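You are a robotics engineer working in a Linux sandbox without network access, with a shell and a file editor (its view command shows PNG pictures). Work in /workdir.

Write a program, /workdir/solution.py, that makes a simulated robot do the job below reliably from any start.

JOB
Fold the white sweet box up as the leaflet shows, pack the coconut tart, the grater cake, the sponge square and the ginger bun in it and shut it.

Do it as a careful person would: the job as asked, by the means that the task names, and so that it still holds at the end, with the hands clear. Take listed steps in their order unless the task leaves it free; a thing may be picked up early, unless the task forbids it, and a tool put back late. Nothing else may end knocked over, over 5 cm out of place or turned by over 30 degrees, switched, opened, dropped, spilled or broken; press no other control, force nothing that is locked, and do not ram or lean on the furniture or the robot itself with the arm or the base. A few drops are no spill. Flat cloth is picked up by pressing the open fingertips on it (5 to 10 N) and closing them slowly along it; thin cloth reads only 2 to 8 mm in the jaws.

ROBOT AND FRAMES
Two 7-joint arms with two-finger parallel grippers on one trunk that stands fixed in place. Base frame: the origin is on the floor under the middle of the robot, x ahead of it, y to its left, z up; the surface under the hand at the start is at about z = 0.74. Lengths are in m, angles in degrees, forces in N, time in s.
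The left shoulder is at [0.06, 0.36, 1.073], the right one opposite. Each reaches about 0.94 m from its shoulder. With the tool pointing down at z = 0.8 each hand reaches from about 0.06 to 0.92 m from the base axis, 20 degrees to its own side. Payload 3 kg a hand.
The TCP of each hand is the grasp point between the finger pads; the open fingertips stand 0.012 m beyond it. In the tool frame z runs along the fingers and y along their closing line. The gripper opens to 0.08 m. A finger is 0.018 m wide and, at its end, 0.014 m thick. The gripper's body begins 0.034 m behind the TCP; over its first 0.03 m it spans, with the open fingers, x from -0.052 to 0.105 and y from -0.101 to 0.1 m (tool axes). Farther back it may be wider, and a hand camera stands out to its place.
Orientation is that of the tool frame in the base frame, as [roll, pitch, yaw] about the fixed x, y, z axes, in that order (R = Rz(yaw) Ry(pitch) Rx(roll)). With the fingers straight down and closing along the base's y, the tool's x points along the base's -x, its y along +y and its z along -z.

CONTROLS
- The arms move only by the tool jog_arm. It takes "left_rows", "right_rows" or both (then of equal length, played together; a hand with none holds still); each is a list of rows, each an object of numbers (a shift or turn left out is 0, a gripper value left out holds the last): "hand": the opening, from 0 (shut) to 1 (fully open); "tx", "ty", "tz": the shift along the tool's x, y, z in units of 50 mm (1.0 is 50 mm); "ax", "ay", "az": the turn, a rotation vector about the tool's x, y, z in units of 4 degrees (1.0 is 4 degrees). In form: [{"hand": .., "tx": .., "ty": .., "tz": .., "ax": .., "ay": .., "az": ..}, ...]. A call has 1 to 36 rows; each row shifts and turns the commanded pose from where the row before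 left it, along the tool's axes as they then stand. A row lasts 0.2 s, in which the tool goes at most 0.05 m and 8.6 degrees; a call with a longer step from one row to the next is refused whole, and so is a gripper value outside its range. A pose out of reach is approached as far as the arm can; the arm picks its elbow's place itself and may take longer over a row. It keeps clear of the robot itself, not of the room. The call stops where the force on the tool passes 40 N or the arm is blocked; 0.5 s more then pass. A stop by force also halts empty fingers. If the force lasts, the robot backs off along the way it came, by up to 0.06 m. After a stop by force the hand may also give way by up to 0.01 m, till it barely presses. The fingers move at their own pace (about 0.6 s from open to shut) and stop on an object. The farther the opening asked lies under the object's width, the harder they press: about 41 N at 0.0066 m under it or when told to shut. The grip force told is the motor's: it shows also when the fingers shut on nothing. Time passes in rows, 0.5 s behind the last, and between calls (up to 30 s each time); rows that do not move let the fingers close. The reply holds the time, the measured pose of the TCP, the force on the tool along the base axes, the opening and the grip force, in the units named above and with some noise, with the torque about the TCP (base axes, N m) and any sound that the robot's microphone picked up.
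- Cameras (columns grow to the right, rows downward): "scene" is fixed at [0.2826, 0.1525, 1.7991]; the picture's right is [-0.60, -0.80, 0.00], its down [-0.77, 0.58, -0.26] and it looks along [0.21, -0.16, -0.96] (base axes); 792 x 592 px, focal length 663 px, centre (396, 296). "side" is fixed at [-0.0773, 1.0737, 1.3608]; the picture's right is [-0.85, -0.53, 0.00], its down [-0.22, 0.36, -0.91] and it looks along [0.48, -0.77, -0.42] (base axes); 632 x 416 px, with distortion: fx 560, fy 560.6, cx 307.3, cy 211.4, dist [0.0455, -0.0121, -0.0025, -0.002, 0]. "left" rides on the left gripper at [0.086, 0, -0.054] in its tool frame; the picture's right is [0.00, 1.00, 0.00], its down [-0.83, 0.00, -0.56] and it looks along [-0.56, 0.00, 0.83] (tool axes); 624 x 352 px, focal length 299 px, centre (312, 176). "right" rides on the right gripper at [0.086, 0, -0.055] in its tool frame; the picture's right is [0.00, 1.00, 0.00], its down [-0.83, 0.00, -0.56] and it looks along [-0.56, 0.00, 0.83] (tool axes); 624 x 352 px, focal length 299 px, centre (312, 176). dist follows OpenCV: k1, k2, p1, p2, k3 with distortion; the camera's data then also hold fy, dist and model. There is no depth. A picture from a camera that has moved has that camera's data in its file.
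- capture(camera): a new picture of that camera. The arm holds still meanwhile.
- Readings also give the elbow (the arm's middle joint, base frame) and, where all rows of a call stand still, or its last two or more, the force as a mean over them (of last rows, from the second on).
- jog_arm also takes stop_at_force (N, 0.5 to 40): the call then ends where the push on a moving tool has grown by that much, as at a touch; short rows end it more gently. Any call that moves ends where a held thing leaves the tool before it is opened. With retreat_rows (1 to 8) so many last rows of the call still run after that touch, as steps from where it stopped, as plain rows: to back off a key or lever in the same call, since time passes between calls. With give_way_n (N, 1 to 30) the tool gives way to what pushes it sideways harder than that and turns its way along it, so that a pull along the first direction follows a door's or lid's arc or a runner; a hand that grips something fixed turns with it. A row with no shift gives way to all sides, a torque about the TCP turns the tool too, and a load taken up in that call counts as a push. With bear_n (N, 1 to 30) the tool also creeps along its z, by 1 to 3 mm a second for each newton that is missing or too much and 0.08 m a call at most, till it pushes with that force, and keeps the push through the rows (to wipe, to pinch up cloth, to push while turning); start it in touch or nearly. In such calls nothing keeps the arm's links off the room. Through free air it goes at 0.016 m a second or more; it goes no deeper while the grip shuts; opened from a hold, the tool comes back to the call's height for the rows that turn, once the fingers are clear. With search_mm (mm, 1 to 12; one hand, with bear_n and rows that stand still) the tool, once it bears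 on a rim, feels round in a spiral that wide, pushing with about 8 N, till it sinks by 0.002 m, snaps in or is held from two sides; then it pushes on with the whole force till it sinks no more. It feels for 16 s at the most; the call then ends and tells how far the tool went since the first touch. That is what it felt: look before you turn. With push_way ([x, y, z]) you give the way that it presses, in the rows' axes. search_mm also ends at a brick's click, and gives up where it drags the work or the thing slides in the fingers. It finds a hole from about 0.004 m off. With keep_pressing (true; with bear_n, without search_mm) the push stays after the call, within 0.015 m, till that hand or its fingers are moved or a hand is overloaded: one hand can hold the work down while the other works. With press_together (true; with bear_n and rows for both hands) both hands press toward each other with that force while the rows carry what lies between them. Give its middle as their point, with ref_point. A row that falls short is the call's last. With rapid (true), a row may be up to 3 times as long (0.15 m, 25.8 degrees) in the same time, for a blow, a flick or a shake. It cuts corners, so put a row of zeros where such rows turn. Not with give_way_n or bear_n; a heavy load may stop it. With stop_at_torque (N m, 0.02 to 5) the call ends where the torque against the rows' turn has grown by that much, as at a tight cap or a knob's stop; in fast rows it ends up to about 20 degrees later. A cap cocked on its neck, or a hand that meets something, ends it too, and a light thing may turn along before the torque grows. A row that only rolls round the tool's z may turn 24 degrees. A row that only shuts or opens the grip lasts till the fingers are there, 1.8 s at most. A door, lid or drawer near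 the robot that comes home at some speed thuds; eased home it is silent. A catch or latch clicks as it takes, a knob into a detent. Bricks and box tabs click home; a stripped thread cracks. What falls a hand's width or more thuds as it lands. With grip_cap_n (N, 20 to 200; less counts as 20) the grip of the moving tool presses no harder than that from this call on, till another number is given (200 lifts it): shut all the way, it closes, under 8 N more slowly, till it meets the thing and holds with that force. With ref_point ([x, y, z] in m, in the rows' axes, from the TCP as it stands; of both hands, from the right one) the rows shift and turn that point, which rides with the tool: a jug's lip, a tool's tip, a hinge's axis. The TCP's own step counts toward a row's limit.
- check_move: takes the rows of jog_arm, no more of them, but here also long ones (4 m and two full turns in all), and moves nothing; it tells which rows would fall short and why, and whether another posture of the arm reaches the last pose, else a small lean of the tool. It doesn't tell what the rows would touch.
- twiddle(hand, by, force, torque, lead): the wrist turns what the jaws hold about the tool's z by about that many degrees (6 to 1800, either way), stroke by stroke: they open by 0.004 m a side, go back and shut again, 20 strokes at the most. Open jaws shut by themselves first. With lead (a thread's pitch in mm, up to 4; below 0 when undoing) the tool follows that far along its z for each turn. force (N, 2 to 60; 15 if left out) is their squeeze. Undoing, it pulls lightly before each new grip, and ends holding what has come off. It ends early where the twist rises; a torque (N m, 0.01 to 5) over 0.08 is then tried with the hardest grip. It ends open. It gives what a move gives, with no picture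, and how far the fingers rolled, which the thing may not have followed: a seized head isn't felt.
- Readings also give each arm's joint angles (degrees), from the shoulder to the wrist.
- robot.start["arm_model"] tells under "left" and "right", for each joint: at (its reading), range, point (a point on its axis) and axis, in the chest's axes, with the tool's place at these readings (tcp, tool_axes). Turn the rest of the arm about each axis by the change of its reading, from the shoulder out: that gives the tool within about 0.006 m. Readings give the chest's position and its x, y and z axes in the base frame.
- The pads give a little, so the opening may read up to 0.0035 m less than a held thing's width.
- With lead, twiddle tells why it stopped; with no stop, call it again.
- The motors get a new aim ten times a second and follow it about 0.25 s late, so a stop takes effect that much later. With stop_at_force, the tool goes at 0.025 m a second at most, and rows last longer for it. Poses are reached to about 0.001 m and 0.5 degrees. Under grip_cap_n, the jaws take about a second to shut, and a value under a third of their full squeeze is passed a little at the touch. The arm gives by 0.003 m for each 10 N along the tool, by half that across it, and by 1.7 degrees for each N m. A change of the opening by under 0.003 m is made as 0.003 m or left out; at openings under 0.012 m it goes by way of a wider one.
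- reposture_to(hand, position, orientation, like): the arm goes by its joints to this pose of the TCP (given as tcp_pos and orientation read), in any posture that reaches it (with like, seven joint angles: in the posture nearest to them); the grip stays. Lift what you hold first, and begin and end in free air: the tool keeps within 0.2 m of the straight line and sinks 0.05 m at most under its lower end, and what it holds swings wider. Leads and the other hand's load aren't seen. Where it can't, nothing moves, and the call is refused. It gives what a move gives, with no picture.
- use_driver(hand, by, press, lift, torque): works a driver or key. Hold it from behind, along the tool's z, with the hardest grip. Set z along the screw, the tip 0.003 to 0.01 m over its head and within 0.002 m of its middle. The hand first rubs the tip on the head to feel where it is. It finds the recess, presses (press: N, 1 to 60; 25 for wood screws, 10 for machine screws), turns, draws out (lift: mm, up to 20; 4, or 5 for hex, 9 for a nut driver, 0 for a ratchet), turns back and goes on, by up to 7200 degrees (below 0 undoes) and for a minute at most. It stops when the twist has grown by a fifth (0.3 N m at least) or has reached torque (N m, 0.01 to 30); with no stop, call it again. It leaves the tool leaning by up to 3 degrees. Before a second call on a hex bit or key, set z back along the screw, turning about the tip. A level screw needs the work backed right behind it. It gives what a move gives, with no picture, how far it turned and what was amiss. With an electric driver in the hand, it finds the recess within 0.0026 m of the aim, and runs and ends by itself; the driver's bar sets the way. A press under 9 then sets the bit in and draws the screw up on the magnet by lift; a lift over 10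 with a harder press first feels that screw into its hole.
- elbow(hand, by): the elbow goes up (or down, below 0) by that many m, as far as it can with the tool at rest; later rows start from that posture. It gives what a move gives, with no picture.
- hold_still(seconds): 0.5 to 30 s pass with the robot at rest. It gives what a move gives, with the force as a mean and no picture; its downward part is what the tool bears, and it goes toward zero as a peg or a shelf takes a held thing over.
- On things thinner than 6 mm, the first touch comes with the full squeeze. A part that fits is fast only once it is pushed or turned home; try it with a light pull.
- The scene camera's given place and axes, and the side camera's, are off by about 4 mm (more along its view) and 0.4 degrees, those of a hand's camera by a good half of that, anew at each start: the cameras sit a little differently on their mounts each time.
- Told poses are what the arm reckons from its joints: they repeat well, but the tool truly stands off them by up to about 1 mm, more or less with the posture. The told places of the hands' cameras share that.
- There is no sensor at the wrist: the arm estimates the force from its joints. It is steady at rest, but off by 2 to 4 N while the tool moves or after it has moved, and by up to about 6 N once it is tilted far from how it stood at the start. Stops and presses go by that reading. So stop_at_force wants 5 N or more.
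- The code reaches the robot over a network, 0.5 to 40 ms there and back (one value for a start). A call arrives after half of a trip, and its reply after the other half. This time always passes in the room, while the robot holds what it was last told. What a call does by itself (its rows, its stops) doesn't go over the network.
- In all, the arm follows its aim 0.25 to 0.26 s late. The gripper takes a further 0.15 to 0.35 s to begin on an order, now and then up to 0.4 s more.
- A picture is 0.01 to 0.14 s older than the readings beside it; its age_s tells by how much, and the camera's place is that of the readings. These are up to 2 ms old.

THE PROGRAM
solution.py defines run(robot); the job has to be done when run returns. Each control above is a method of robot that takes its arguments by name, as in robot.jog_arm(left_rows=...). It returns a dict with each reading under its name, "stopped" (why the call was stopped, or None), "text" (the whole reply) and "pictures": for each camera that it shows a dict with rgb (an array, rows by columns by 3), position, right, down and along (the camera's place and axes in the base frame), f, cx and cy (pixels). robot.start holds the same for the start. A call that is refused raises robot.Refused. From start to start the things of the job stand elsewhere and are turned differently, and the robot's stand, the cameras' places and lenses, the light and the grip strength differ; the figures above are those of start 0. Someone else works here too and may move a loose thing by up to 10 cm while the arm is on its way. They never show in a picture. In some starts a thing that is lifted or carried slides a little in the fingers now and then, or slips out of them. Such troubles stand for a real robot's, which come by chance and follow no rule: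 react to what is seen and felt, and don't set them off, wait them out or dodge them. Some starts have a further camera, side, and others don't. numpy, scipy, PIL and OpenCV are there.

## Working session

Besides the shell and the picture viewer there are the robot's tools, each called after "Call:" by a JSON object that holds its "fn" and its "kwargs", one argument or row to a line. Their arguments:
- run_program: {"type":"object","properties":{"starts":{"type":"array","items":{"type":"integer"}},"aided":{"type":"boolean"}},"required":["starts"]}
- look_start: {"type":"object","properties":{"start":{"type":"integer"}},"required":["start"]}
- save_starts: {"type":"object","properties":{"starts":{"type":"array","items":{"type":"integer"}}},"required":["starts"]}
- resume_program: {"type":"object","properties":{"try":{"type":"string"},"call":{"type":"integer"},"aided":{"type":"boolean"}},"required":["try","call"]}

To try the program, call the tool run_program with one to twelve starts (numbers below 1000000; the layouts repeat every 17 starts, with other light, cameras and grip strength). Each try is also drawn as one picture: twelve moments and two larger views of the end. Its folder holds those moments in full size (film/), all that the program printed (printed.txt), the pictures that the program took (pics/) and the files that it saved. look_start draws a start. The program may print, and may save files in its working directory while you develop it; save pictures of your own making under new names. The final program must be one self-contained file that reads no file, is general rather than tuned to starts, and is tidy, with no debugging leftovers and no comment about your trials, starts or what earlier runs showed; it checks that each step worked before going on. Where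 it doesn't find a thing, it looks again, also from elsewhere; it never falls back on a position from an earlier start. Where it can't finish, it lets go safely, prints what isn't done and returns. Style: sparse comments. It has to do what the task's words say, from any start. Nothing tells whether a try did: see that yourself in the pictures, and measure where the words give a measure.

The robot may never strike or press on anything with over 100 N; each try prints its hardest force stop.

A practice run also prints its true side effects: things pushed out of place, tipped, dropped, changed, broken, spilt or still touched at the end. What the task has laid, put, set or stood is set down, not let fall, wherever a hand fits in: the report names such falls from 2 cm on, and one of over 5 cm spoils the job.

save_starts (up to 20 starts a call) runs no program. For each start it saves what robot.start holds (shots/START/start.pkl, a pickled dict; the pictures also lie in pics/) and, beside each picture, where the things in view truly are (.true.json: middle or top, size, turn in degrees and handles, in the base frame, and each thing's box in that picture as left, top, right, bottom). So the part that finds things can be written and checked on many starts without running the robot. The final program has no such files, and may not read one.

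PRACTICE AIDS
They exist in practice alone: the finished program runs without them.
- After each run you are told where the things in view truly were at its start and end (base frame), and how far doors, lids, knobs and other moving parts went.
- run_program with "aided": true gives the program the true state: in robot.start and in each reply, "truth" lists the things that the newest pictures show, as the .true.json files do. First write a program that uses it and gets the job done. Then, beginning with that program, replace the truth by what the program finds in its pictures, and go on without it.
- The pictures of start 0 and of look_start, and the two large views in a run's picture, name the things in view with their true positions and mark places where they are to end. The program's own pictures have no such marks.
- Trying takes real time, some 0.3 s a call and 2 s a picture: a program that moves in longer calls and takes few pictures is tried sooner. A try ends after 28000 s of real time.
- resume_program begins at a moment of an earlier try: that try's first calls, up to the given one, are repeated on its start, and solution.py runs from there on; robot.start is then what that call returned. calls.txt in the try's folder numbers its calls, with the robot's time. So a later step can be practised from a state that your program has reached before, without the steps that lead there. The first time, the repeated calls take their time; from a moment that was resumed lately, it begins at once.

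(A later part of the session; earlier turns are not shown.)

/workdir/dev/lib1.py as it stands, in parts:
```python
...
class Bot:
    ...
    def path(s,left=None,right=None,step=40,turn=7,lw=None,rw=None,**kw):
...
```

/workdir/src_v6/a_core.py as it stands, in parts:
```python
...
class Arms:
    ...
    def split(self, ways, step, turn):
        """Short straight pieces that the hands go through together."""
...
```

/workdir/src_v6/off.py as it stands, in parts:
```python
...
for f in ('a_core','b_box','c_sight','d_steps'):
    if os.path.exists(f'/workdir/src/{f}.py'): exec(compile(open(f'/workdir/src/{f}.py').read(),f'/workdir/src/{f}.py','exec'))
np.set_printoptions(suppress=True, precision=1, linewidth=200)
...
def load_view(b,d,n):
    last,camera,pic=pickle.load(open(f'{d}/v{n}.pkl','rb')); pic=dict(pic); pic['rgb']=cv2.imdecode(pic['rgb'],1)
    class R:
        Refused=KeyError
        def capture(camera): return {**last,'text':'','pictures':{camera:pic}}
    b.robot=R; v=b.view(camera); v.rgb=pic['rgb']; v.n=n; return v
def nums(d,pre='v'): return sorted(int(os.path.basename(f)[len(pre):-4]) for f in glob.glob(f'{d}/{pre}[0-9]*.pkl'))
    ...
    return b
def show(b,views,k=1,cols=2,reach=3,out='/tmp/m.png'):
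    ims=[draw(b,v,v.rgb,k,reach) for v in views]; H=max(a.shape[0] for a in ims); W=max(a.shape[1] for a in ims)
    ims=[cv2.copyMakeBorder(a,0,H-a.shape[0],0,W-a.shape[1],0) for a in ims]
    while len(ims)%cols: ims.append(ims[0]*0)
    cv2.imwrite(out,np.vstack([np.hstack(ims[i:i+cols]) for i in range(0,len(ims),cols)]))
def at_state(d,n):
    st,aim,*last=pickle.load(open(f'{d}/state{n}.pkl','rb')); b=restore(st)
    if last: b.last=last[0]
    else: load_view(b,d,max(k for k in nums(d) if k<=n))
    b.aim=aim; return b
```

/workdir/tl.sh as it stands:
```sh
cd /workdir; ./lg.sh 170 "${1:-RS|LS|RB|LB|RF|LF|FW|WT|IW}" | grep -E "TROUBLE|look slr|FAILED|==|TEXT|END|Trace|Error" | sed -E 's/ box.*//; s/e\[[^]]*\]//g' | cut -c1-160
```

Call:
{"fn": "run_program", "kwargs": {
  "starts": [122,92,100,106,93,98,101,96],
  "aided": true
}}

```text
start 122: the program ran to its end; ended at 1080 s after 807 calls; force stops 0; side effects: none; picture: runs/171_start122/film.png
truly, at the start (base frame, m): white sweet box middle [0.501, 0.208, 0.741], turned -7.0 degrees; coconut tart middle [0.635, -0.133, 0.762], turned 162.0 degrees; white sweet box inside top [0.501, 0.21, 0.743], turned -7.0 degrees; grater cake middle [0.609, -0.211, 0.762], turned 166.0 degrees; sponge square middle [0.583, -0.288, 0.762], turned 157.0 degrees; ginger bun middle [0.557, -0.366, 0.762], turned 162.0 degrees; cooling board middle [0.596, -0.25, 0.746], turned 162.0 degrees; white sweet box right side middle [0.606, 0.194, 0.741], turned to 0.0 degrees (shut 90.0, open 0.0); white sweet box right back ear middle [0.62, 0.304, 0.741], turned to 0.0 degrees (shut 90.0, open 0.0); white sweet box back wall middle [0.515, 0.318, 0.741], turned to -0.0 degrees (shut 90.0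, open 0.0); white sweet box right front ear middle [0.592, 0.083, 0.741], turned to -0.0 degrees (shut 90.0, open 0.0); white sweet box front wall middle [0.487, 0.097, 0.741], turned to -0.0 degrees (shut 90.0, open 0.0); white sweet box wall top middle [0.483, 0.07, 0.741], turned to -0.0 degrees (shut 90.0, open 0.0); white sweet box right lid wing middle [0.624, 0.414, 0.741], turned to 0.0 degrees (shut 90.0, open 0.0); white sweet box left side middle [0.395, 0.221, 0.741], turned to 0.0 degrees (shut 90.0, open 0.0); white sweet box inner wall middle [0.48, 0.043, 0.741], turned to 0.0 degrees (shut 90.0, open 0.0)
truly, at the end (base frame, m): white sweet box middle [0.56, 0.116, 0.741], turned 20.0 degrees; coconut tart middle [0.581, 0.163, 0.753], turned -133.0 degrees; white sweet box inside top [0.56, 0.118, 0.743], turned 20.0 degrees; grater cake middle [0.515, 0.139, 0.753], turned -25.0 degrees; sponge square middle [0.606, 0.096, 0.753], turned -24.0 degrees; ginger bun middle [0.54, 0.074, 0.753], turned -133.0 degrees
truly, parts that move: white sweet box right side turns from 90 (shut) to 0 (open) degrees: 0 at the start, 0 to 149.2 on the way, 89.3 at the end; white sweet box right back ear turns from 90 (shut) to 0 (open) degrees: 0 at the start, -30.9 to 155.2 on the way, 90 at the end; white sweet box back wall turns from 90 (shut) to 0 (open) degrees: -0 at the start, -1.1 to 90.5 on the way, 90.5 at the end; white sweet box right front ear turns from 90 (shut) to 0 (open) degrees: -0 at the start, -30.4 to 113.6 on the way, 89.6 at the end; white sweet box front wall turns from 90 (shut) to 0 (open) degrees: -0 at the start, -0.1 to 90.4 on the way, 89.4 at the end; white sweet box wall top turns from 90 (shut) to 0 (open) degrees: -0 at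 the start, -0.1 to 102.1 on the way, 84.1 at the end; white sweet box right lid wing turns from 90 (shut) to 0 (open) degrees: 0 at the start, 0 to 120.4 on the way, 87.8 at the end; white sweet box left side turns from 90 (shut) to 0 (open) degrees: 0 at the start, -0.1 to 150 on the way, 89.3 at the end
While packing the sponge square: the sponge square is not between the jaws
Done.

start 92: the program ran to its end; ended at 950 s after 719 calls; force stops 0; side effects: none; picture: runs/171_start92/film.png
truly, at the start (base frame, m): white sweet box middle [0.593, 0.156, 0.741], turned 24.0 degrees; coconut tart middle [0.559, -0.189, 0.762], turned -154.0 degrees; white sweet box inside top [0.592, 0.157, 0.743], turned 24.0 degrees; grater cake middle [0.594, -0.263, 0.762], turned -150.0 degrees; sponge square middle [0.63, -0.337, 0.762], turned -159.0 degrees; ginger bun middle [0.665, -0.411, 0.762], turned -154.0 degrees; cooling board middle [0.612, -0.3, 0.746], turned -154.0 degrees; leaflet middle [0.87, 0.169, 0.873], turned -83.0 degrees; white sweet box front wall middle [0.637, 0.054, 0.741], turned to -0.0 degrees (shut 90.0, open 0.0); white sweet box wall top middle [0.648, 0.028, 0.741], turned to -0.0 degrees (shut 90.0, open 0.0); white sweet box right front ear middle [0.735, 0.095, 0.741], turned to -0.0 degrees (shut 90.0, open 0.0); white sweet box right side middle [0.69, 0.198, 0.741], turned to 0.0 degrees (shut 90.0, open 0.0); white sweet box inner wall middle [0.659, 0.003, 0.741], turned to 0.0 degrees (shut 90.0, open 0.0); white sweet box left front ear middle [0.541, 0.01, 0.741], turned to -0.0 degrees (shut 90.0, open 0.0); white sweet box left side middle [0.496, 0.113, 0.741], turned to 0.0 degrees (shut 90.0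, open 0.0); white sweet box back wall middle [0.548, 0.258, 0.741], turned to -0.0 degrees (shut 90.0, open 0.0)
truly, at the end (base frame, m): white sweet box middle [0.562, 0.115, 0.741], turned 20.0 degrees; coconut tart middle [0.582, 0.162, 0.753], turned -134.0 degrees; white sweet box inside top [0.562, 0.117, 0.743], turned 20.0 degrees; grater cake middle [0.517, 0.137, 0.753], turned -25.0 degrees; sponge square middle [0.607, 0.095, 0.753], turned -116.0 degrees; ginger bun middle [0.543, 0.072, 0.753], turned -89.0 degrees
truly, parts that move: white sweet box front wall turns from 90 (shut) to 0 (open) degrees: -0 at the start, -0.7 to 90.5 on the way, 89.4 at the end; white sweet box wall top turns from 90 (shut) to 0 (open) degrees: -0 at the start, -0.1 to 97.4 on the way, 86.1 at the end; white sweet box right front ear turns from 90 (shut) to 0 (open) degrees: -0 at the start, -29 to 116.2 on the way, 89.6 at the end; white sweet box right side turns from 90 (shut) to 0 (open) degrees: 0 at the start, 0 to 148.8 on the way, 89 at the end; white sweet box inner wall turns from 90 (shut) to 0 (open) degrees: 0 at the start, 0 to 104.4 on the way, 93.1 at the end; white sweet box left front ear turns from 90 (shut) to 0 (open) degrees: -0 at the start, -29 to 116.7 on the way, 89.6 at the end; white sweet box left side turns from 90 (shut) to 0 (open) degrees: 0 at the start, -0.1 to 148.7 on the way, 89.3 at the end; white sweet box back wall turns from 90 (shut) to 0 (open) degrees: -0 at the start, -0.7 to 90.3 on the way, 90.3 at the end
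Done.

start 100: the program ran to its end; ended at 1462 s after 1150 calls; force stops 0; side effects: none; picture: runs/171_start100/film.png
truly, at the start (base frame, m): white sweet box middle [0.601, 0.178, 0.741], turned -2.0 degrees; coconut tart middle [0.558, -0.089, 0.762], turned -103.0 degrees; white sweet box inside top [0.601, 0.18, 0.743], turned -2.0 degrees; grater cake middle [0.638, -0.107, 0.762], turned -99.0 degrees; sponge square middle [0.718, -0.125, 0.762], turned -108.0 degrees; ginger bun middle [0.798, -0.143, 0.762], turned -103.0 degrees; white sweet box back wall middle [0.604, 0.29, 0.741], turned to -0.0 degrees (shut 90.0, open 0.0); white sweet box left back ear middle [0.498, 0.292, 0.741], turned to 0.0 degrees (shut 90.0, open 0.0); white sweet box left side middle [0.495, 0.181, 0.741], turned to 0.0 degrees (shut 90.0, open 0.0); white sweet box right back ear middle [0.71, 0.286, 0.741], turned to 0.0 degrees (shut 90.0, open 0.0); white sweet box lid middle [0.608, 0.395, 0.741], turned to 0.0 degrees (shut 90.0, open 0.0); white sweet box right side middle [0.707, 0.175, 0.741], turned to 0.0 degrees (shut 90.0, open 0.0); white sweet box left lid wing middle [0.512, 0.402, 0.741], turned to 0.0 degrees (shut 90.0, open 0.0); white sweet box front wall middle [0.598, 0.067, 0.741], turned to -0.0 degrees (shut 90.0, open 0.0); white sweet box right lid wing middle [0.704, 0.396, 0.741], turned to 0.0 degrees (shut 90.0, open 0.0); white sweet box left front ear middle [0.492, 0.069, 0.741], turned to -0.0 degrees (shut 90.0, open 0.0)
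truly, at the end (base frame, m): white sweet box middle [0.559, 0.116, 0.741], turned 20.0 degrees; coconut tart middle [0.579, 0.163, 0.753], turned 13.0 degrees; white sweet box inside top [0.559, 0.118, 0.743], turned 20.0 degrees; grater cake middle [0.514, 0.138, 0.753], turned 65.0 degrees; sponge square middle [0.603, 0.097, 0.753], turned 65.0 degrees; ginger bun middle [0.539, 0.075, 0.753], turned -83.0 degrees
truly, parts that move: white sweet box back wall turns from 90 (shut) to 0 (open) degrees: -0 at the start, -1 to 90.5 on the way, 90.5 at the end; white sweet box left back ear turns from 90 (shut) to 0 (open) degrees: 0 at the start, -33 to 154.5 on the way, 90 at the end; white sweet box left side turns from 90 (shut) to 0 (open) degrees: 0 at the start, -0.1 to 149.6 on the way, 89.3 at the end; white sweet box right back ear turns from 90 (shut) to 0 (open) degrees: 0 at the start, -27.8 to 154.9 on the way, 90 at the end; white sweet box lid turns from 90 (shut) to 0 (open) degrees: 0 at the start, -3.4 to 90.8 on the way, 90.8 at the end; white sweet box right side turns from 90 (shut) to 0 (open) degrees: 0 at the start, 0 to 148.3 on the way, 89.3 at the end; white sweet box left lid wing turns from 90 (shut) to 0 (open) degrees: 0 at the start, 0 to 121 on the way, 87.8 at the end; white sweet box front wall turns from 90 (shut) to 0 (open) degrees: -0 at the start, -0.1 to 90.4 on the way, 89.4 at the end
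While packing the coconut tart: the coconut tart does not stay put
While packing the sponge square: the sponge square is not between the jaws
Done.

start 106: the program ran to its end; ended at 1007 s after 744 calls; force stops 0; side effects: none; picture: runs/171_start106/film.png
truly, at the start (base frame, m): white sweet box middle [0.65, 0.253, 0.741], turned 14.0 degrees; coconut tart middle [0.616, -0.118, 0.762], turned 177.0 degrees; white sweet box inside top [0.65, 0.254, 0.743], turned 14.0 degrees; grater cake middle [0.612, -0.2, 0.762], turned -179.0 degrees; sponge square middle [0.607, -0.282, 0.762], turned 172.0 degrees; ginger bun middle [0.602, -0.364, 0.762], turned 177.0 degrees; white sweet box left front ear middle [0.574, 0.118, 0.741], turned to -0.0 degrees (shut 90.0, open 0.0); white sweet box left side middle [0.547, 0.228, 0.741], turned to 0.0 degrees (shut 90.0, open 0.0); white sweet box front wall middle [0.677, 0.145, 0.741], turned to -0.0 degrees (shut 90.0, open 0.0); white sweet box wall top middle [0.683, 0.117, 0.741], turned to -0.0 degrees (shut 90.0, open 0.0); white sweet box inner wall middle [0.69, 0.091, 0.741], turned to 0.0 degrees (shut 90.0, open 0.0); white sweet box left back ear middle [0.521, 0.335, 0.741], turned to 0.0 degrees (shut 90.0, open 0.0); cooling board middle [0.609, -0.241, 0.746], turned 177.0 degrees; white sweet box back wall middle [0.624, 0.361, 0.741], turned to -0.0 degrees (shut 90.0, open 0.0); white sweet box right front ear middle [0.78, 0.168, 0.741], turned to -0.0 degrees (shut 90.0, open 0.0); white sweet box right side middle [0.754, 0.278, 0.741], turned to 0.0 degrees (shut 90.0, open 0.0)
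truly, at the end (base frame, m): white sweet box middle [0.562, 0.117, 0.741], turned 20.0 degrees; coconut tart middle [0.582, 0.164, 0.753], turned -121.0 degrees; white sweet box inside top [0.562, 0.119, 0.743], turned 20.0 degrees; grater cake middle [0.517, 0.139, 0.753], turned -25.0 degrees; sponge square middle [0.608, 0.096, 0.753], turned -115.0 degrees; ginger bun middle [0.544, 0.074, 0.753], turned -163.0 degrees
truly, parts that move: white sweet box left front ear turns from 90 (shut) to 0 (open) degrees: -0 at the start, -33.7 to 117.1 on the way, 89.6 at the end; white sweet box left side turns from 90 (shut) to 0 (open) degrees: 0 at the start, 0 to 149.9 on the way, 89.3 at the end; white sweet box front wall turns from 90 (shut) to 0 (open) degrees: -0 at the start, -0.1 to 90.5 on the way, 89.5 at the end; white sweet box wall top turns from 90 (shut) to 0 (open) degrees: -0 at the start, -0.1 to 98.2 on the way, 83.1 at the end; white sweet box inner wall turns from 90 (shut) to 0 (open) degrees: 0 at the start, -1.3 to 109.1 on the way, 96 at the end; white sweet box left back ear turns from 90 (shut) to 0 (open) degrees: 0 at the start, -34.2 to 154.4 on the way, 90 at the end; white sweet box back wall turns from 90 (shut) to 0 (open) degrees: -0 at the start, -1.2 to 90.2 on the way, 90.2 at the end; white sweet box right front ear turns from 90 (shut) to 0 (open) degrees: -0 at the start, -24.1 to 118.4 on the way, 89.6 at the end
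While folding the near side: the near side rests at 49 degrees
Done.

start 93: the program ran to its end; ended at 1043 s after 793 calls; force stops 0; side effects: none; picture: runs/171_start93/film.png
truly, at the start (base frame, m): white sweet box middle [0.594, 0.172, 0.741], turned 26.0 degrees; coconut tart middle [0.608, -0.134, 0.762], turned -78.0 degrees; white sweet box inside top [0.594, 0.173, 0.743], turned 26.0 degrees; grater cake middle [0.688, -0.117, 0.762], turned -74.0 degrees; sponge square middle [0.768, -0.1, 0.762], turned -83.0 degrees; ginger bun middle [0.848, -0.083, 0.762], turned -78.0 degrees; white sweet box right side middle [0.69, 0.219, 0.741], turned to -0.0 degrees (shut 90.0, open 0.0); white sweet box back wall middle [0.545, 0.272, 0.741], turned to -0.0 degrees (shut 90.0, open 0.0); white sweet box right back ear middle [0.641, 0.318, 0.741], turned to 0.0 degrees (shut 90.0, open 0.0); white sweet box front wall middle [0.643, 0.072, 0.741], turned to -0.0 degrees (shut 90.0, open 0.0); white sweet box left side middle [0.499, 0.125, 0.741], turned to 0.0 degrees (shut 90.0, open 0.0); white sweet box right front ear middle [0.739, 0.118, 0.741], turned to -0.0 degrees (shut 90.0, open 0.0); white sweet box left back ear middle [0.45, 0.225, 0.741], turned to 0.0 degrees (shut 90.0, open 0.0); white sweet box wall top middle [0.656, 0.047, 0.741], turned to -0.0 degrees (shut 90.0, open 0.0); white sweet box lid middle [0.499, 0.367, 0.741], turned to 0.0 degrees (shut 90.0, open 0.0); white sweet box right lid wing middle [0.583, 0.412, 0.741], turned to 0.0 degrees (shut 90.0, open 0.0)
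truly, at the end (base frame, m): white sweet box middle [0.569, 0.117, 0.741], turned 22.0 degrees; coconut tart middle [0.588, 0.164, 0.753], turned -11.0 degrees; white sweet box inside top [0.569, 0.118, 0.743], turned 22.0 degrees; grater cake middle [0.526, 0.137, 0.753], turned 68.0 degrees; sponge square middle [0.616, 0.1, 0.753], turned 157.0 degrees; ginger bun middle [0.551, 0.073, 0.753], turned 168.0 degrees
truly, parts that move: white sweet box right side turns from 90 (shut) to 0 (open) degrees: -0 at the start, -0 to 148.8 on the way, 89.3 at the end; white sweet box back wall turns from 90 (shut) to 0 (open) degrees: -0 at the start, -1 to 90.5 on the way, 90.5 at the end; white sweet box right back ear turns from 90 (shut) to 0 (open) degrees: 0 at the start, -29.5 to 155.1 on the way, 90 at the end; white sweet box front wall turns from 90 (shut) to 0 (open) degrees: -0 at the start, -0.1 to 90.5 on the way, 89.4 at the end; white sweet box left side turns from 90 (shut) to 0 (open) degrees: 0 at the start, -0.1 to 150.4 on the way, 89.3 at the end; white sweet box right front ear turns from 90 (shut) to 0 (open) degrees: -0 at the start, -29 to 109.7 on the way, 89.6 at the end; white sweet box left back ear turns from 90 (shut) to 0 (open) degrees: 0 at the start, -36 to 154.6 on the way, 90 at the end; white sweet box wall top turns from 90 (shut) to 0 (open) degrees: -0 at the start, -0.1 to 99.7 on the way, 84.6 at the end
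While packing the sponge square: the sponge square is not between the jaws
Done.

start 98: the program ran to its end; ended at 982 s after 741 calls; force stops 0; side effects: none; picture: runs/171_start98/film.png
truly, at the start (base frame, m): white sweet box middle [0.597, 0.219, 0.741], turned 11.0 degrees; coconut tart middle [0.592, -0.166, 0.762], turned -83.0 degrees; white sweet box inside top [0.597, 0.221, 0.743], turned 11.0 degrees; grater cake middle [0.674, -0.156, 0.762], turned -79.0 degrees; sponge square middle [0.755, -0.147, 0.762], turned -88.0 degrees; ginger bun middle [0.837, -0.137, 0.762], turned -83.0 degrees; white sweet box left side middle [0.493, 0.198, 0.741], turned to 0.0 degrees (shut 90.0, open 0.0); white sweet box left front ear middle [0.515, 0.088, 0.741], turned to -0.0 degrees (shut 90.0, open 0.0); cooling board middle [0.715, -0.151, 0.746], turned -83.0 degrees; white sweet box left back ear middle [0.472, 0.307, 0.741], turned to 0.0 degrees (shut 90.0, open 0.0); white sweet box front wall middle [0.619, 0.11, 0.741], turned to -0.0 degrees (shut 90.0, open 0.0); white sweet box wall top middle [0.624, 0.082, 0.741], turned to -0.0 degrees (shut 90.0, open 0.0); white sweet box back wall middle [0.576, 0.328, 0.741], turned to -0.0 degrees (shut 90.0, open 0.0); white sweet box inner wall middle [0.63, 0.055, 0.741], turned to 0.0 degrees (shut 90.0, open 0.0); white sweet box right side middle [0.701, 0.24, 0.741], turned to 0.0 degrees (shut 90.0, open 0.0); white sweet box right front ear middle [0.723, 0.129, 0.741], turned to -0.0 degrees (shut 90.0, open 0.0)
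truly, at the end (base frame, m): white sweet box middle [0.565, 0.118, 0.741], turned 20.0 degrees; coconut tart middle [0.585, 0.164, 0.753], turned -17.0 degrees; white sweet box inside top [0.564, 0.12, 0.743], turned 20.0 degrees; grater cake middle [0.523, 0.14, 0.753], turned 65.0 degrees; sponge square middle [0.612, 0.098, 0.753], turned 65.0 degrees; ginger bun middle [0.545, 0.075, 0.753], turned 166.0 degrees
truly, parts that move: white sweet box left side turns from 90 (shut) to 0 (open) degrees: 0 at the start, -0.1 to 151.5 on the way, 89.3 at the end; white sweet box left front ear turns from 90 (shut) to 0 (open) degrees: -0 at the start, -39.7 to 110.7 on the way, 89.6 at the end; white sweet box left back ear turns from 90 (shut) to 0 (open) degrees: 0 at the start, -40.2 to 154.8 on the way, 90 at the end; white sweet box front wall turns from 90 (shut) to 0 (open) degrees: -0 at the start, -0.2 to 90.4 on the way, 89.5 at the end; white sweet box wall top turns from 90 (shut) to 0 (open) degrees: -0 at the start, -0.1 to 97.6 on the way, 82.8 at the end; white sweet box back wall turns from 90 (shut) to 0 (open) degrees: -0 at the start, -1.1 to 90.5 on the way, 90.5 at the end; white sweet box inner wall turns from 90 (shut) to 0 (open) degrees: 0 at the start, 0 to 102.2 on the way, 96.3 at the end; white sweet box right side turns from 90 (shut) to 0 (open) degrees: 0 at the start, 0 to 149.3 on the way, 89.3 at the end
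Done.

start 101: the program ran to its end; ended at 1014 s after 770 calls; force stops 0; side effects: none; picture: runs/171_start101/film.png
truly, at the start (base frame, m): white sweet box middle [0.609, 0.234, 0.741], turned -19.0 degrees; coconut tart middle [0.732, -0.286, 0.762], turned -14.0 degrees; white sweet box inside top [0.61, 0.236, 0.743], turned -19.0 degrees; grater cake middle [0.752, -0.207, 0.762], turned -10.0 degrees; sponge square middle [0.772, -0.127, 0.762], turned -19.0 degrees; ginger bun middle [0.792, -0.048, 0.762], turned -14.0 degrees; white sweet box right side middle [0.709, 0.199, 0.741], turned to 0.0 degrees (shut 90.0, open 0.0); cooling board middle [0.762, -0.167, 0.746], turned -14.0 degrees; white sweet box front wall middle [0.572, 0.129, 0.741], turned to -0.0 degrees (shut 90.0, open 0.0); white sweet box right front ear middle [0.672, 0.093, 0.741], turned to -0.0 degrees (shut 90.0, open 0.0); white sweet box back wall middle [0.646, 0.339, 0.741], turned to -0.0 degrees (shut 90.0, open 0.0); white sweet box right back ear middle [0.746, 0.304, 0.741], turned to 0.0 degrees (shut 90.0, open 0.0); white sweet box wall top middle [0.563, 0.103, 0.741], turned to -0.0 degrees (shut 90.0, open 0.0); white sweet box left side middle [0.509, 0.269, 0.741], turned to 0.0 degrees (shut 90.0, open 0.0); white sweet box inner wall middle [0.554, 0.077, 0.741], turned to 0.0 degrees (shut 90.0, open 0.0); white sweet box left front ear middle [0.472, 0.163, 0.741], turned to -0.0 degrees (shut 90.0, open 0.0)
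truly, at the end (base frame, m): white sweet box middle [0.592, 0.116, 0.741], turned 8.0 degrees; coconut tart middle [0.621, 0.158, 0.753], turned 40.0 degrees; white sweet box inside top [0.592, 0.117, 0.743], turned 8.0 degrees; grater cake middle [0.554, 0.148, 0.753], turned 143.0 degrees; sponge square middle [0.633, 0.088, 0.753], turned 53.0 degrees; ginger bun middle [0.563, 0.078, 0.753], turned -138.0 degrees
truly, parts that move: white sweet box right side turns from 90 (shut) to 0 (open) degrees: 0 at the start, 0 to 148.4 on the way, 89.3 at the end; white sweet box front wall turns from 90 (shut) to 0 (open) degrees: -0 at the start, -0.2 to 90.2 on the way, 89.5 at the end; white sweet box right front ear turns from 90 (shut) to 0 (open) degrees: -0 at the start, -27.8 to 112.5 on the way, 89.6 at the end; white sweet box back wall turns from 90 (shut) to 0 (open) degrees: -0 at the start, -0.6 to 90.5 on the way, 90.5 at the end; white sweet box right back ear turns from 90 (shut) to 0 (open) degrees: 0 at the start, -28.1 to 155.7 on the way, 90 at the end; white sweet box wall top turns from 90 (shut) to 0 (open) degrees: -0 at the start, -0.1 to 100.1 on the way, 83.1 at the end; white sweet box left side turns from 90 (shut) to 0 (open) degrees: 0 at the start, -0.1 to 150.2 on the way, 89.3 at the end; white sweet box inner wall turns from 90 (shut) to 0 (open) degrees: 0 at the start, -4 to 109.1 on the way, 96 at the end
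Done.

start 96: the program ran to its end; ended at 956 s after 724 calls; force stops 0; side effects: none; picture: runs/171_start96/film.png
truly, at the start (base frame, m): white sweet box middle [0.574, 0.115, 0.741], turned 11.0 degrees; coconut tart middle [0.527, -0.385, 0.762], turned -12.0 degrees; white sweet box inside top [0.573, 0.116, 0.743], turned 11.0 degrees; grater cake middle [0.544, -0.305, 0.762], turned -8.0 degrees; sponge square middle [0.562, -0.225, 0.762], turned -17.0 degrees; ginger bun middle [0.579, -0.145, 0.762], turned -12.0 degrees; cooling board middle [0.553, -0.265, 0.746], turned -12.0 degrees; white sweet box right side middle [0.678, 0.135, 0.741], turned to 0.0 degrees (shut 90.0, open 0.0); white sweet box back wall middle [0.552, 0.224, 0.741], turned to -0.0 degrees (shut 90.0, open 0.0); white sweet box left side middle [0.469, 0.094, 0.741], turned to 0.0 degrees (shut 90.0, open 0.0); white sweet box front wall middle [0.595, 0.005, 0.741], turned to -0.0 degrees (shut 90.0, open 0.0); white sweet box left front ear middle [0.491, -0.016, 0.741], turned to -0.0 degrees (shut 90.0, open 0.0); white sweet box inner wall middle [0.606, -0.049, 0.741], turned to 0.0 degrees (shut 90.0, open 0.0); white sweet box wall top middle [0.6, -0.022, 0.741], turned to -0.0 degrees (shut 90.0, open 0.0); white sweet box right back ear middle [0.656, 0.244, 0.741], turned to 0.0 degrees (shut 90.0, open 0.0); white sweet box left back ear middle [0.448, 0.203, 0.741], turned to 0.0 degrees (shut 90.0, open 0.0)
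truly, at the end (base frame, m): white sweet box middle [0.561, 0.118, 0.741], turned 20.0 degrees; coconut tart middle [0.582, 0.163, 0.753], turned 8.0 degrees; white sweet box inside top [0.561, 0.12, 0.743], turned 20.0 degrees; grater cake middle [0.517, 0.14, 0.753], turned 155.0 degrees; sponge square middle [0.608, 0.099, 0.753], turned 155.0 degrees; ginger bun middle [0.54, 0.075, 0.753], turned 53.0 degrees
truly, parts that move: white sweet box right side turns from 90 (shut) to 0 (open) degrees: 0 at the start, 0 to 148.4 on the way, 89.3 at the end; white sweet box back wall turns from 90 (shut) to 0 (open) degrees: -0 at the start, -0.9 to 90.5 on the way, 90.5 at the end; white sweet box left side turns from 90 (shut) to 0 (open) degrees: 0 at the start, -0.1 to 149.2 on the way, 89.3 at the end; white sweet box front wall turns from 90 (shut) to 0 (open) degrees: -0 at the start, -0.2 to 91.9 on the way, 89.5 at the end; white sweet box left front ear turns from 90 (shut) to 0 (open) degrees: -0 at the start, -30.8 to 120.2 on the way, 89.6 at the end; white sweet box inner wall turns from 90 (shut) to 0 (open) degrees: 0 at the start, 0 to 112.3 on the way, 99.7 at the end; white sweet box wall top turns from 90 (shut) to 0 (open) degrees: -0 at the start, -0.1 to 98 on the way, 79.3 at the end; white sweet box right back ear turns from 90 (shut) to 0 (open) degrees: 0 at the start, -28.2 to 154.7 on the way, 90 at the end
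Done.
```

```bash
cd /workdir; for d in runs/171_*; do echo $d; awk '/== pack coc/,/== fold_lid_in/' $d/log.txt | grep " seat \|TROUB\| lie (\|look \|FAILED" | sed 's/array//g; s/ err.*//; s/coconut tart/T/; s/grater cake/C/; s/sponge square/S/; s/ginger bun/B/; s/\[[0-9. -]*\]$//; s/look slr //; s/  */ /g' | cut -d' ' -f2- | tr '\n' ';' | cut -c1-1500; echo; done
```

```text
runs/171_start100
d1 sh0.98 ;lie ('T', ([ -69.5, -194.9, 18.8]), 13, ([ 3.1, 1.4, -3.2]), 0);d0 sh0.98 ;lie ('T', ([-150.9, -151.5, 10. ]), 0, ([ 0.5, -1.4, 0. ]), 0);d0 sh0.98 ;lie ('T', ([-150.6, -151.7, 10.3]), 1, ([ 0.6, -1.4, 0.3]), 0);d0 sh0.98 ;seat T 6 10 (([-1.3, 0.6, 4.3]), 1);seat T 8 (([-0.7, 0.8, 5.2]), 1);d0 sh0.98 ;d0 sh0.98 ;seat T 5 12 (([-1.1, 0.2, 4.8]), 0);seat T 9 (([-1.6, 0.4, 4.3]), 0);d0 sh0.98 ;d0 sh0.98 ;seat T 7 10 (([-1.1, 0.4, 5.3]), 0);seat T 8 (([-0.1, 0.9, 4.9]), 0);d0 sh0.98 ;d0 sh0.98 ;seat T 7 9 (([-1.6, 0.6, 4.4]), 0);seat T 7 (([-1.5, 0.8, 5.3]), 0);d0 sh0.98 ;d0 sh0.98 ;seat T 9 7 (([-2. , 0.8, 4.9]), 0);seat T 5 (([-0.8, 0.9, 4.3]), 0);d0 sh0.98 ;d0 sh0.98 ;seat T 6 11 (([-2.1, 1.2, 3.9]), 0);seat T 8 (([-1.9, 0.5, 4.1]), 0);d0 sh0.98 ;d0 sh0.98 ;seat T 5 11 (([-1.3, 0.9, 4.6]), 0);seat T 10 (([-1.4, 1.2, 4.9]), 0);d0 sh0.98 ;TROUBLE the T does not stay put;d1 sh0.99 ;d0 sh0.98 ;seat T 17 0 (([-1.4, 0.8, 5. ]), 0);seat T 0 (([-0.9, 1.5, 5.5]), 0);d1 sh0.97 ;d1 sh0.97 ;seat C 17 1 (([-2.1, -0.4, 7.2]), 0);seat C 0 (([-2. , 0.4, 7.3]), 0);d1 sh0.97 ;TROUBLE the S is not between the jaws;d1 sh0.99 ;d1 sh0.98 ;lie ('S', ([ 67.7, -279.9, 18.9]), 1, ([ 1.8, 0.5, -3.1]), 0);d0 sh0.97 ;seat S 14 0 (([-0.2, 0.2, 5.2]), 0);seat S 0 (([ 0.2, -0.7, 5.3]), 0);d0 sh0.97 ;d1 sh0.97 ;seat B 11 0 (([-1.3, 0.8, 4.7]), 1);seat B 0 (([-0.7, 0.8, 4.3]), 0);d1 sh0.97 ;

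runs/171_start101
d0 sh0.98 ;seat T 15 0 (([-0.7, 0.1, 4.3]), 0);seat T 0 (([-0.9, -0.8, 4. ]), 0);d1 sh0.96 ;d1 sh0.98 ;seat C 17 0 (([-0.8, -0.4, 7.4]), 0);seat C 0 (([-1. , 0.6, 7.4]), 0);d0 sh0.96 ;d0 sh0.97 ;seat S 15 0 (([2.2, 0.3, 5.2]), 0);seat S 0 (([ 2.2, -0. , 4.8]), 0);d1 sh0.97 ;d1 sh0.97 ;seat B 18 0 (([ 1.9, -0.2, 6.5]), 20);seat B 0 (([ 2.2, -0.4, 7.2]), 20);d1 sh0.97 ;

runs/171_start106
d0 sh0.98 ;seat T 15 2 (([-2.4, -0.3, 5.6]), 0);seat T 0 (([-1.3, -0.3, 5.6]), 1);d1 sh0.97 ;d1 sh0.98 ;seat C 16 1 (([-1.2, -0.6, 4.1]), 0);seat C 0 (([-0.5, -0.5, 4.8]), 0);d1 sh0.96 ;d1 sh0.98 ;seat S 22 0 (([2.3, 0. , 5.8]), 0);seat S 0 (([ 2.3, -0.5, 6.3]), 0);d2 sh0.98 ;d2 sh0.98 ;seat B 18 0 (([-0.7, -0.1, 4.9]), 0);seat B 0 (([-0.3, 0.1, 5.1]), 0);d0 sh0.98 ;

runs/171_start122
d1 sh0.98 ;seat T 16 1 (([-1.3, 0.9, 4.5]), 0);seat T 0 (([-0.9, 0.4, 4.8]), 0);d1 sh0.97 ;d1 sh0.98 ;seat C 17 0 (([-2.3, -0.4, 4.3]), 0);seat C 0 (([-2.4, 0.1, 4.4]), 0);d0 sh0.97 ;TROUBLE the S is not between the jaws;d1 sh0.99 ;d1 sh0.98 ;lie ('S', ([ -67.5, -275.8, 19.9]), 15, ([ 2.2, 0.2, -2.1]), 0);d0 sh0.98 ;lie ('S', ([-125., -224., 10.]), 0, ([0.6, 0.9, 0. ]), 0);d0 sh0.98 ;seat S 15 3 (([1. , 0.3, 6.6]), 0);seat S 5 (([ 0.8, 0.2, 12.7]), 1);d1 sh0.98 ;d1 sh0.98 ;seat B 12 0 (([-0.2, 1.2, 4.4]), 0);seat B 0 (([0.3, 0.2, 4.4]), 0);d1 sh0.98 ;

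runs/171_start92
d0 sh0.97 ;seat T 16 1 (([-1. , 0.4, 4.7]), 0);seat T 0 (([-0.7, -0.1, 4.7]), 0);d1 sh0.98 ;d1 sh0.98 ;seat C 18 0 (([-1.8, 0.9, 6.2]), 0);seat C 1 (([-2.3, 0.2, 8.6]), 0);d1 sh0.98 ;d0 sh0.96 ;seat S 15 0 (([1.4, 0.1, 4.3]), 0);seat S 0 (([1.7, 0.9, 4.4]), 0);d0 sh0.98 ;d1 sh0.98 ;seat B 14 0 (([1.6, 0.3, 5.5]), 0);seat B 0 (([1.1, 0.6, 4.8]), 0);d1 sh0.98 ;

runs/171_start93
d0 sh0.98 ;seat T 14 1 (([-1.4, 0.7, 3.7]), 1);seat T 0 (([-1.4, 0.1, 3.6]), 1);d2 sh0.97 ;d1 sh0.98 ;seat C 18 1 (([-0.2, -0.2, 7.6]), 0);seat C 0 (([0.2, 0.3, 7.6]), 0);d0 sh0.97 ;d0 sh0.98 ;seat S 14 2 (([ 2.7, -0.8, 4.8]), 0);TROUBLE the S is not between the jaws;d1 sh0.99 ;d1 sh0.98 ;lie ('S', ([ 35.6, -33.9, 10. ]), 0, ([ 1.1, 1.3, -3. ]), 0);d8 sh0.98 ;seat S 38 0 (([2.1, 0.1, 5.8]), 0);seat S 0 (([ 2.5, -0.4, 7. ]), 0);d1 sh0.98 ;d1 sh0.98 ;seat B 18 0 (([1.2, 0.1, 7.7]), 20);seat B 0 (([1.2, 0.6, 7.5]), 20);d1 sh0.98 ;

runs/171_start96
d0 sh0.98 ;seat T 16 0 (([-0.8, -0.3, 3.7]), 0);seat T 0 (([-0.2, 0. , 4.1]), 0);d1 sh0.97 ;d0 sh0.98 ;seat C 16 0 (([-1.3, 0.1, 4.5]), 0);seat C 0 (([-0.9, -0.3, 4.6]), 0);d0 sh0.97 ;d0 sh0.97 ;seat S 15 2 (([ 1.2, -0.3, 6.2]), 0);seat S 0 (([ 1.4, -0.7, 6.4]), 0);d1 sh0.98 ;d1 sh0.97 ;seat B 12 5 (([0.7, 0.4, 4.4]), 2);seat B 0 (([ 0.6, -0.3, 4.4]), 2);d0 sh0.98 ;

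runs/171_start98
d1 sh0.97 ;seat T 16 1 (([-0.5, -1. , 4.5]), 0);seat T 0 (([ 0.5, -0.3, 4.9]), 0);d2 sh0.97 ;d1 sh0.97 ;seat C 17 4 (([ 2.6, -0.4, 7.4]), 0);seat C 3 (([ 2.6, -0.8, 8.5]), 0);d1 sh0.97 ;d1 sh0.96 ;seat S 16 4 (([ 3.7, -0.3, 7.6]), 0);seat S 4 (([ 4.4, -0.6, 9.2]), 0);d1 sh0.97 ;d1 sh0.96 ;seat B 17 0 (([ 0.9, -0.5, 7.9]), 20);seat B 0 (([ 1.2, -0.4, 7.8]), 20);d1 sh0.98 ;
```

```bash
cd /workdir; awk '/== pack coc/,/seat/' runs/171_start100/log.txt | grep -v "repost\|plan\|take\|keep" | cut -c1-140 | head -50; cat > /tmp/kinds.py <<'E'
import sys; sys.path.insert(0,'/workdir/src')
from off import *
COL=np.array([(40,40,160),(200,200,200),(90,160,200),(20,60,110),(200,80,255),(0,230,255),(60,90,110)],np.uint8)
ims=[]
for a in sys.argv[1:]:
    d,n=a.split(':'); d='runs/'+d; n=int(n)
    b=at_state(d,max(k for k in nums(d,'state') if k<=n)); v=load_view(b,d,n)
    k=COL[v.kind]; k[~v.clear]//=3
    im=np.vstack([cv2.resize(np.ascontiguousarray(x[110:,180:-180]),(240,220)) for x in (v.rgb[...,::-1],k)]); cv2.putText(im,a[4:],(2,16),0,.5,(0,255,255),1); ims.append(im)
while len(ims)%6: ims.append(ims[0]*0)
cv2.imwrite('/tmp/m.png',np.vstack([np.hstack(ims[i:i+6]) for i in range(0,len(ims),6)]))
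E
for s in 100 93; do ls runs/171_start$s/v*.pkl | sed 's/.*\/v//; s/.pkl//' | sort -n | awk '$1>530' | tr '\n' ' ' | cut -c1-420; echo; grep " seat" runs/171_start$s/log.txt | cut -d' ' -f1 | tr '\n' ' '; echo; done
```

```text
482 == pack coconut tart t=679
  find coconut tart [557.5 -88.5 -32.5] 1.0 0.98 0.07
485 sweet ('coconut tart', array([ -73.7, -194.9,   12. ]), array([-0.5,  0.5]), 13, 0.762, 0)
  find coconut tart [566.5 -91.5 -59.5] 0.96 0.61 0.06
493 look slr d1 sh0.98 [560. 119.  20.] err[-0.1  0.3 -0.1]  0.1s
  find grater cake [ 637. -107.  -10.] 1.0 0.89 0.01
  find ginger bun [ 800. -143.  -45.] 1.42 0.92 0.04
  find sponge square [ 719.5 -125.   -17.5] 1.0 0.96 0.05
  find coconut tart [ 801. -146.  -35.] 1.42 1.0 0.59
  find coconut tart [559.5 -89.  -63.8] 1.0 0.97 0.04
  lie coconut tart [561.1 -87.6   4.6 201.6  13. ] 608 [608, 0, 0]
500 lie ('coconut tart', array([ -69.5, -194.9,   18.8]), 13, array([ 3.1,  1.4, -3.2]), 0)
518 righted r[-150. -149.   20.] e[-0.1 -0.5  0.4] w49.2/2 BW=44 LB=88 LS=89 RB?=88 LID?=20 RS=89 LW?=60 FW=89 RW?=59 LF=90 IW=96 FL?=100 WT
518 held (array([-1.3,  0.9, 10.1]), 0)
526 look slr d0 sh0.98 [560. 119.  20.] err[-0.2  0.4 -0.1]  0.1s
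  find grater cake [ 639.  -107.    -8.8] 1.0 0.88 0.0
  find ginger bun [ 799. -143.  -58.] 1.38 0.91 0.04
  find sponge square [ 720.  -125.   -22.5] 1.0 0.95 0.04
  find coconut tart [ 799.  -147.   -39.2] 1.38 1.0 0.59
  find coconut tart [470.  -74.  -62.5] 1.0 0.96 0.17
  lie coconut tart [469.5 -74.4   0.  314.1   0. ] 1183 [1183, 0, 0]
537 lie ('coconut tart', array([-150.9, -151.5,   10. ]), 0, array([ 0.5, -1.4,  0. ]), 0)
  find coconut tart [469.5 -74.4 -35.5] 3.0 0.97 0.15
  find coconut tart [469.  -73.4 -53.8] 1.0 0.99 0.12
540 sweet ('coconut tart', array([-151. , -150.4,    0. ]), array([ 0. , -0.4]), 12, 0.75, 0)
  find coconut tart [479.  -75.4 -65.2] 0.87 0.71 0.17
548 look slr d0 sh0.98 [560. 119.  20.] err[-0.4  0.4 -0.1]  0.1s
  find grater cake [ 637. -107.  -10.] 1.0 0.88 0.01
  find ginger bun [ 800.5 -143.   -31.5] 1.46 0.91 0.05
  find sponge square [ 720. -126.  -15.] 1.0 0.95 0.04
  find coconut tart [ 801.  -146.   -41.5] 1.46 1.0 0.61
  find coconut tart [470.5 -74.  -60. ] 1.0 0.97 0.18
  lie coconut tart [469.6 -74.4   0.  194.8   0.8] 1218 [1218, 0, 0]
558 lie ('coconut tart', array([-150.6, -151.7,   10.3]), 1, array([ 0.6, -1.4,  0.3]), 0)
  find coconut tart [469.6 -74.4 -61.2] 3.0 0.98 0.13
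  find coconut tart [468.6 -72.9 -45. ] 1.0 0.98 0.11
561 sweet ('coconut tart', array([-151. , -149.9,    0. ]), array([-0.4,  0.1]), 12, 0.75, 0)
  find coconut tart [477.6 -75.4 -49.5] 0.79 0.7 0.15
579 jog_arm TEXT [] STOP stopped in row 1 (right hand): the held thing left the tool; the commanded pose is now the measured one
587 look slr d0 sh0.98 [560. 119.  20.] err[-0.5  0.3 -0. ] WT=89(83) IW=90(96) LB=92(88) 0.6s
588 seat coconut tart 6 10 (array([-1.3,  0.6,  4.3]), 1)
868 == pack coconut tart t=1107
  find coconut tart [469.5 -72.3 -46.2] 1.0 1.0 0.12
871 sweet ('coconut tart', array([-151.1, -149.4,    0. ]), array([ 0.5, -0.3]), 7, 0.75, 0)
  find coconut tart [468.5 -72.3 -55. ] 0.92 0.99 0.1
896 look slr d0 sh0.98 [560. 120.  20.] err[-0.3  0.7  0.1] WT=90(83) IW=90(96) LB=92(88) 0.6s
897 seat coconut tart 17 0 (array([-1.4,  0.8,  5. ]), 0)
532 536 537 540 542 546 547 548 551 553 557 558 561 563 578 585 586 587 588 593 598 599 600 601 604 606 621 627 628 629 630 635 640 641 642 643 646 648 663 670 671 672 673 678 683 684 685 686 689 691 706 712 713 714 715 720 725 726 727 728 731 733 748 755 756 757 758 763 768 769 770 771 774 776 791 797 798 799 800 805 810 811 812 813 816 818 833 840 841 842 843 848 853 854 855 856 862 864 868 871 873 888 894 895 896 

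588 593 630 635 673 678 715 720 758 763 800 805 843 848 897 902 940 945 1036 1041 1078 1083 
532 534 550 556 557 558 559 564 569 570 571 572 575 577 592 599 600 601 602 619 622 627 630 631 632 634 636 641 642 645 647 667 673 674 675 676 681 686 687 688 689 692 694 710 716 717 718 719 724 729 730 731 732 736 737 738 745 746 747 760 761 762 770 773 778 780 781 789 790 

516 521 559 564 602 676 681 719 724 
```

```bash
cd /workdir; python /tmp/kinds.py 171_start100:487 171_start100:563 171_start100:578 171_start100:588 171_start100:873 171_start100:888 171_start93:647 171_start93:667 171_start93:676 171_start93:681 171_start96:$(ls runs/171_start96/v*.pkl | sed 's/.*\/v//; s/.pkl//' | sort -n | awk -v n=$(grep "seat ginger" runs/171_start96/log.txt | head -1 | cut -d' ' -f1) '$1<n-4' | tail -1) 171_start96:$(grep "seat ginger" runs/171_start96/log.txt | head -1 | cut -d' ' -f1); python - <<'E'
import sys; sys.path.insert(0,'/workdir/src')
from off import *
for n in (482,868):
    b=at_state('runs/171_start100',n); print({k:(len(c),np.median(c,0).round(3).tolist()) for k,c in b.casts.items()})
E
awk '/== pack sponge/,/== pack ging/' runs/171_start93/log.txt | grep -v "repost\|take\|keep" | cut -c1-130 | sed 's/ [A-Z][A-Z]=.*//'
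```

```text
{'scene': (23, [0.66, 0.137]), 'left': (43, [0.672, 0.122]), 'right': (44, [0.668, 0.112])}
{'scene': (44, [0.662, 0.137]), 'left': (65, [0.693, 0.13]), 'right': (113, [0.697, 0.119])}
572 == pack sponge square t=756
572 plan r (np.float64(-9.557671671101769), 0, 135) room 53
  find sponge square [770.5 -99.    7.5] 1.0 0.94 0.04
575 sweet ('sponge square', array([ 122.1, -276.3,   12. ]), array([2.5, 1. ]), 0, 0.762, 0)
  find sponge square [770.5 -99.    8.8] 1.0 0.96 0.02
593 jog_arm TEXT [] STOP stopped in row 1 (right hand): the held thing left the tool; the commanded pose is now the measured one
601 look slr d0 sh0.98 [562. 120.  20.] err[ 1.3 -0.4 -0. ]
602 seat sponge square 14 2 (array([ 2.7, -0.8,  4.8]), 0)
603 jog_arm TEXT [] STOP stopped in row 11 (right hand): the held thing left the tool; the commanded pose is now the measured one
612 TROUBLE the sponge square is not between the jaws
612 halt l[114. 365. 179.] e[ 0.2 -0.6 -0. ] w0.0/17 r[ 34. -32. 110.] e[ 0.1  0.1 -0.3] w58.4/0
619 plan l (-40, 0) room 60
622 plan r (50, 0) room 60
627 look slr d1 sh0.99 [562. 121.  20.] err[ 0.8  1.  -0.2]
627 == pack sponge square t=825
632 look slr d1 sh0.98 [562. 120.  20.] err[ 1.1  0.1 -0.1]  0.1s
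  find ginger bun [585. 165. -70.] 1.0 0.62 0.0
  find ginger bun [850.5 -83.5 -66.2] 1.12 0.93 0.07
  find sponge square [604.  101.  -22.5] 1.0 0.8 0.01
632 plan l (-60, 0) room 60
634 plan l (0, 0) room 60
636 plan r (70, 0) room 60
  lie sponge square [607.1 100.3   0.  335.9   0. ] 1183 [1183, 0, 1156]
642 lie ('sponge square', array([ 35.6, -33.9,  10. ]), 0, array([ 1.1,  1.3, -3. ]), 0)
  find sponge square [608.1  99.3 -25. ] 3.0 0.81 0.0
642 plan r (np.float64(45.128663344768285), 0, 135) room 54
  find sponge square [608.6 104.8 -21.2] 1.0 0.84 0.01
645 sweet ('sponge square', array([ 38.5, -30.2,   3. ]), array([2.6, 5.8]), 4, 0.753, 0)
  find sponge square [610.6 103.8 -22.2] 1.0 0.81 0.04
675 look slr d8 sh0.98 [569. 121.  22.] err[0.5 0.3 0.1]
676 seat sponge square 38 0 (array([2.1, 0.1, 5.8]), 0)
681 seat sponge square 0 (array([ 2.5, -0.4,  7. ]), 0)
683 placed r[ 34. -31.  20.] e[0.2 0.5 1.1] w43.0/4
688 look slr d1 sh0.98 [568. 121.  22.] err[-0.1 -0.3 -0.2]
  find sponge square [614.4 103.8 -22.5] 1.0 0.92 0.01
689 sweet ('sponge square', array([ 36.8, -33.1,   3. ]), array([ 0.4, -1.2]), 0, 0.753, 0)
689 == pack ginger bun t=893
```

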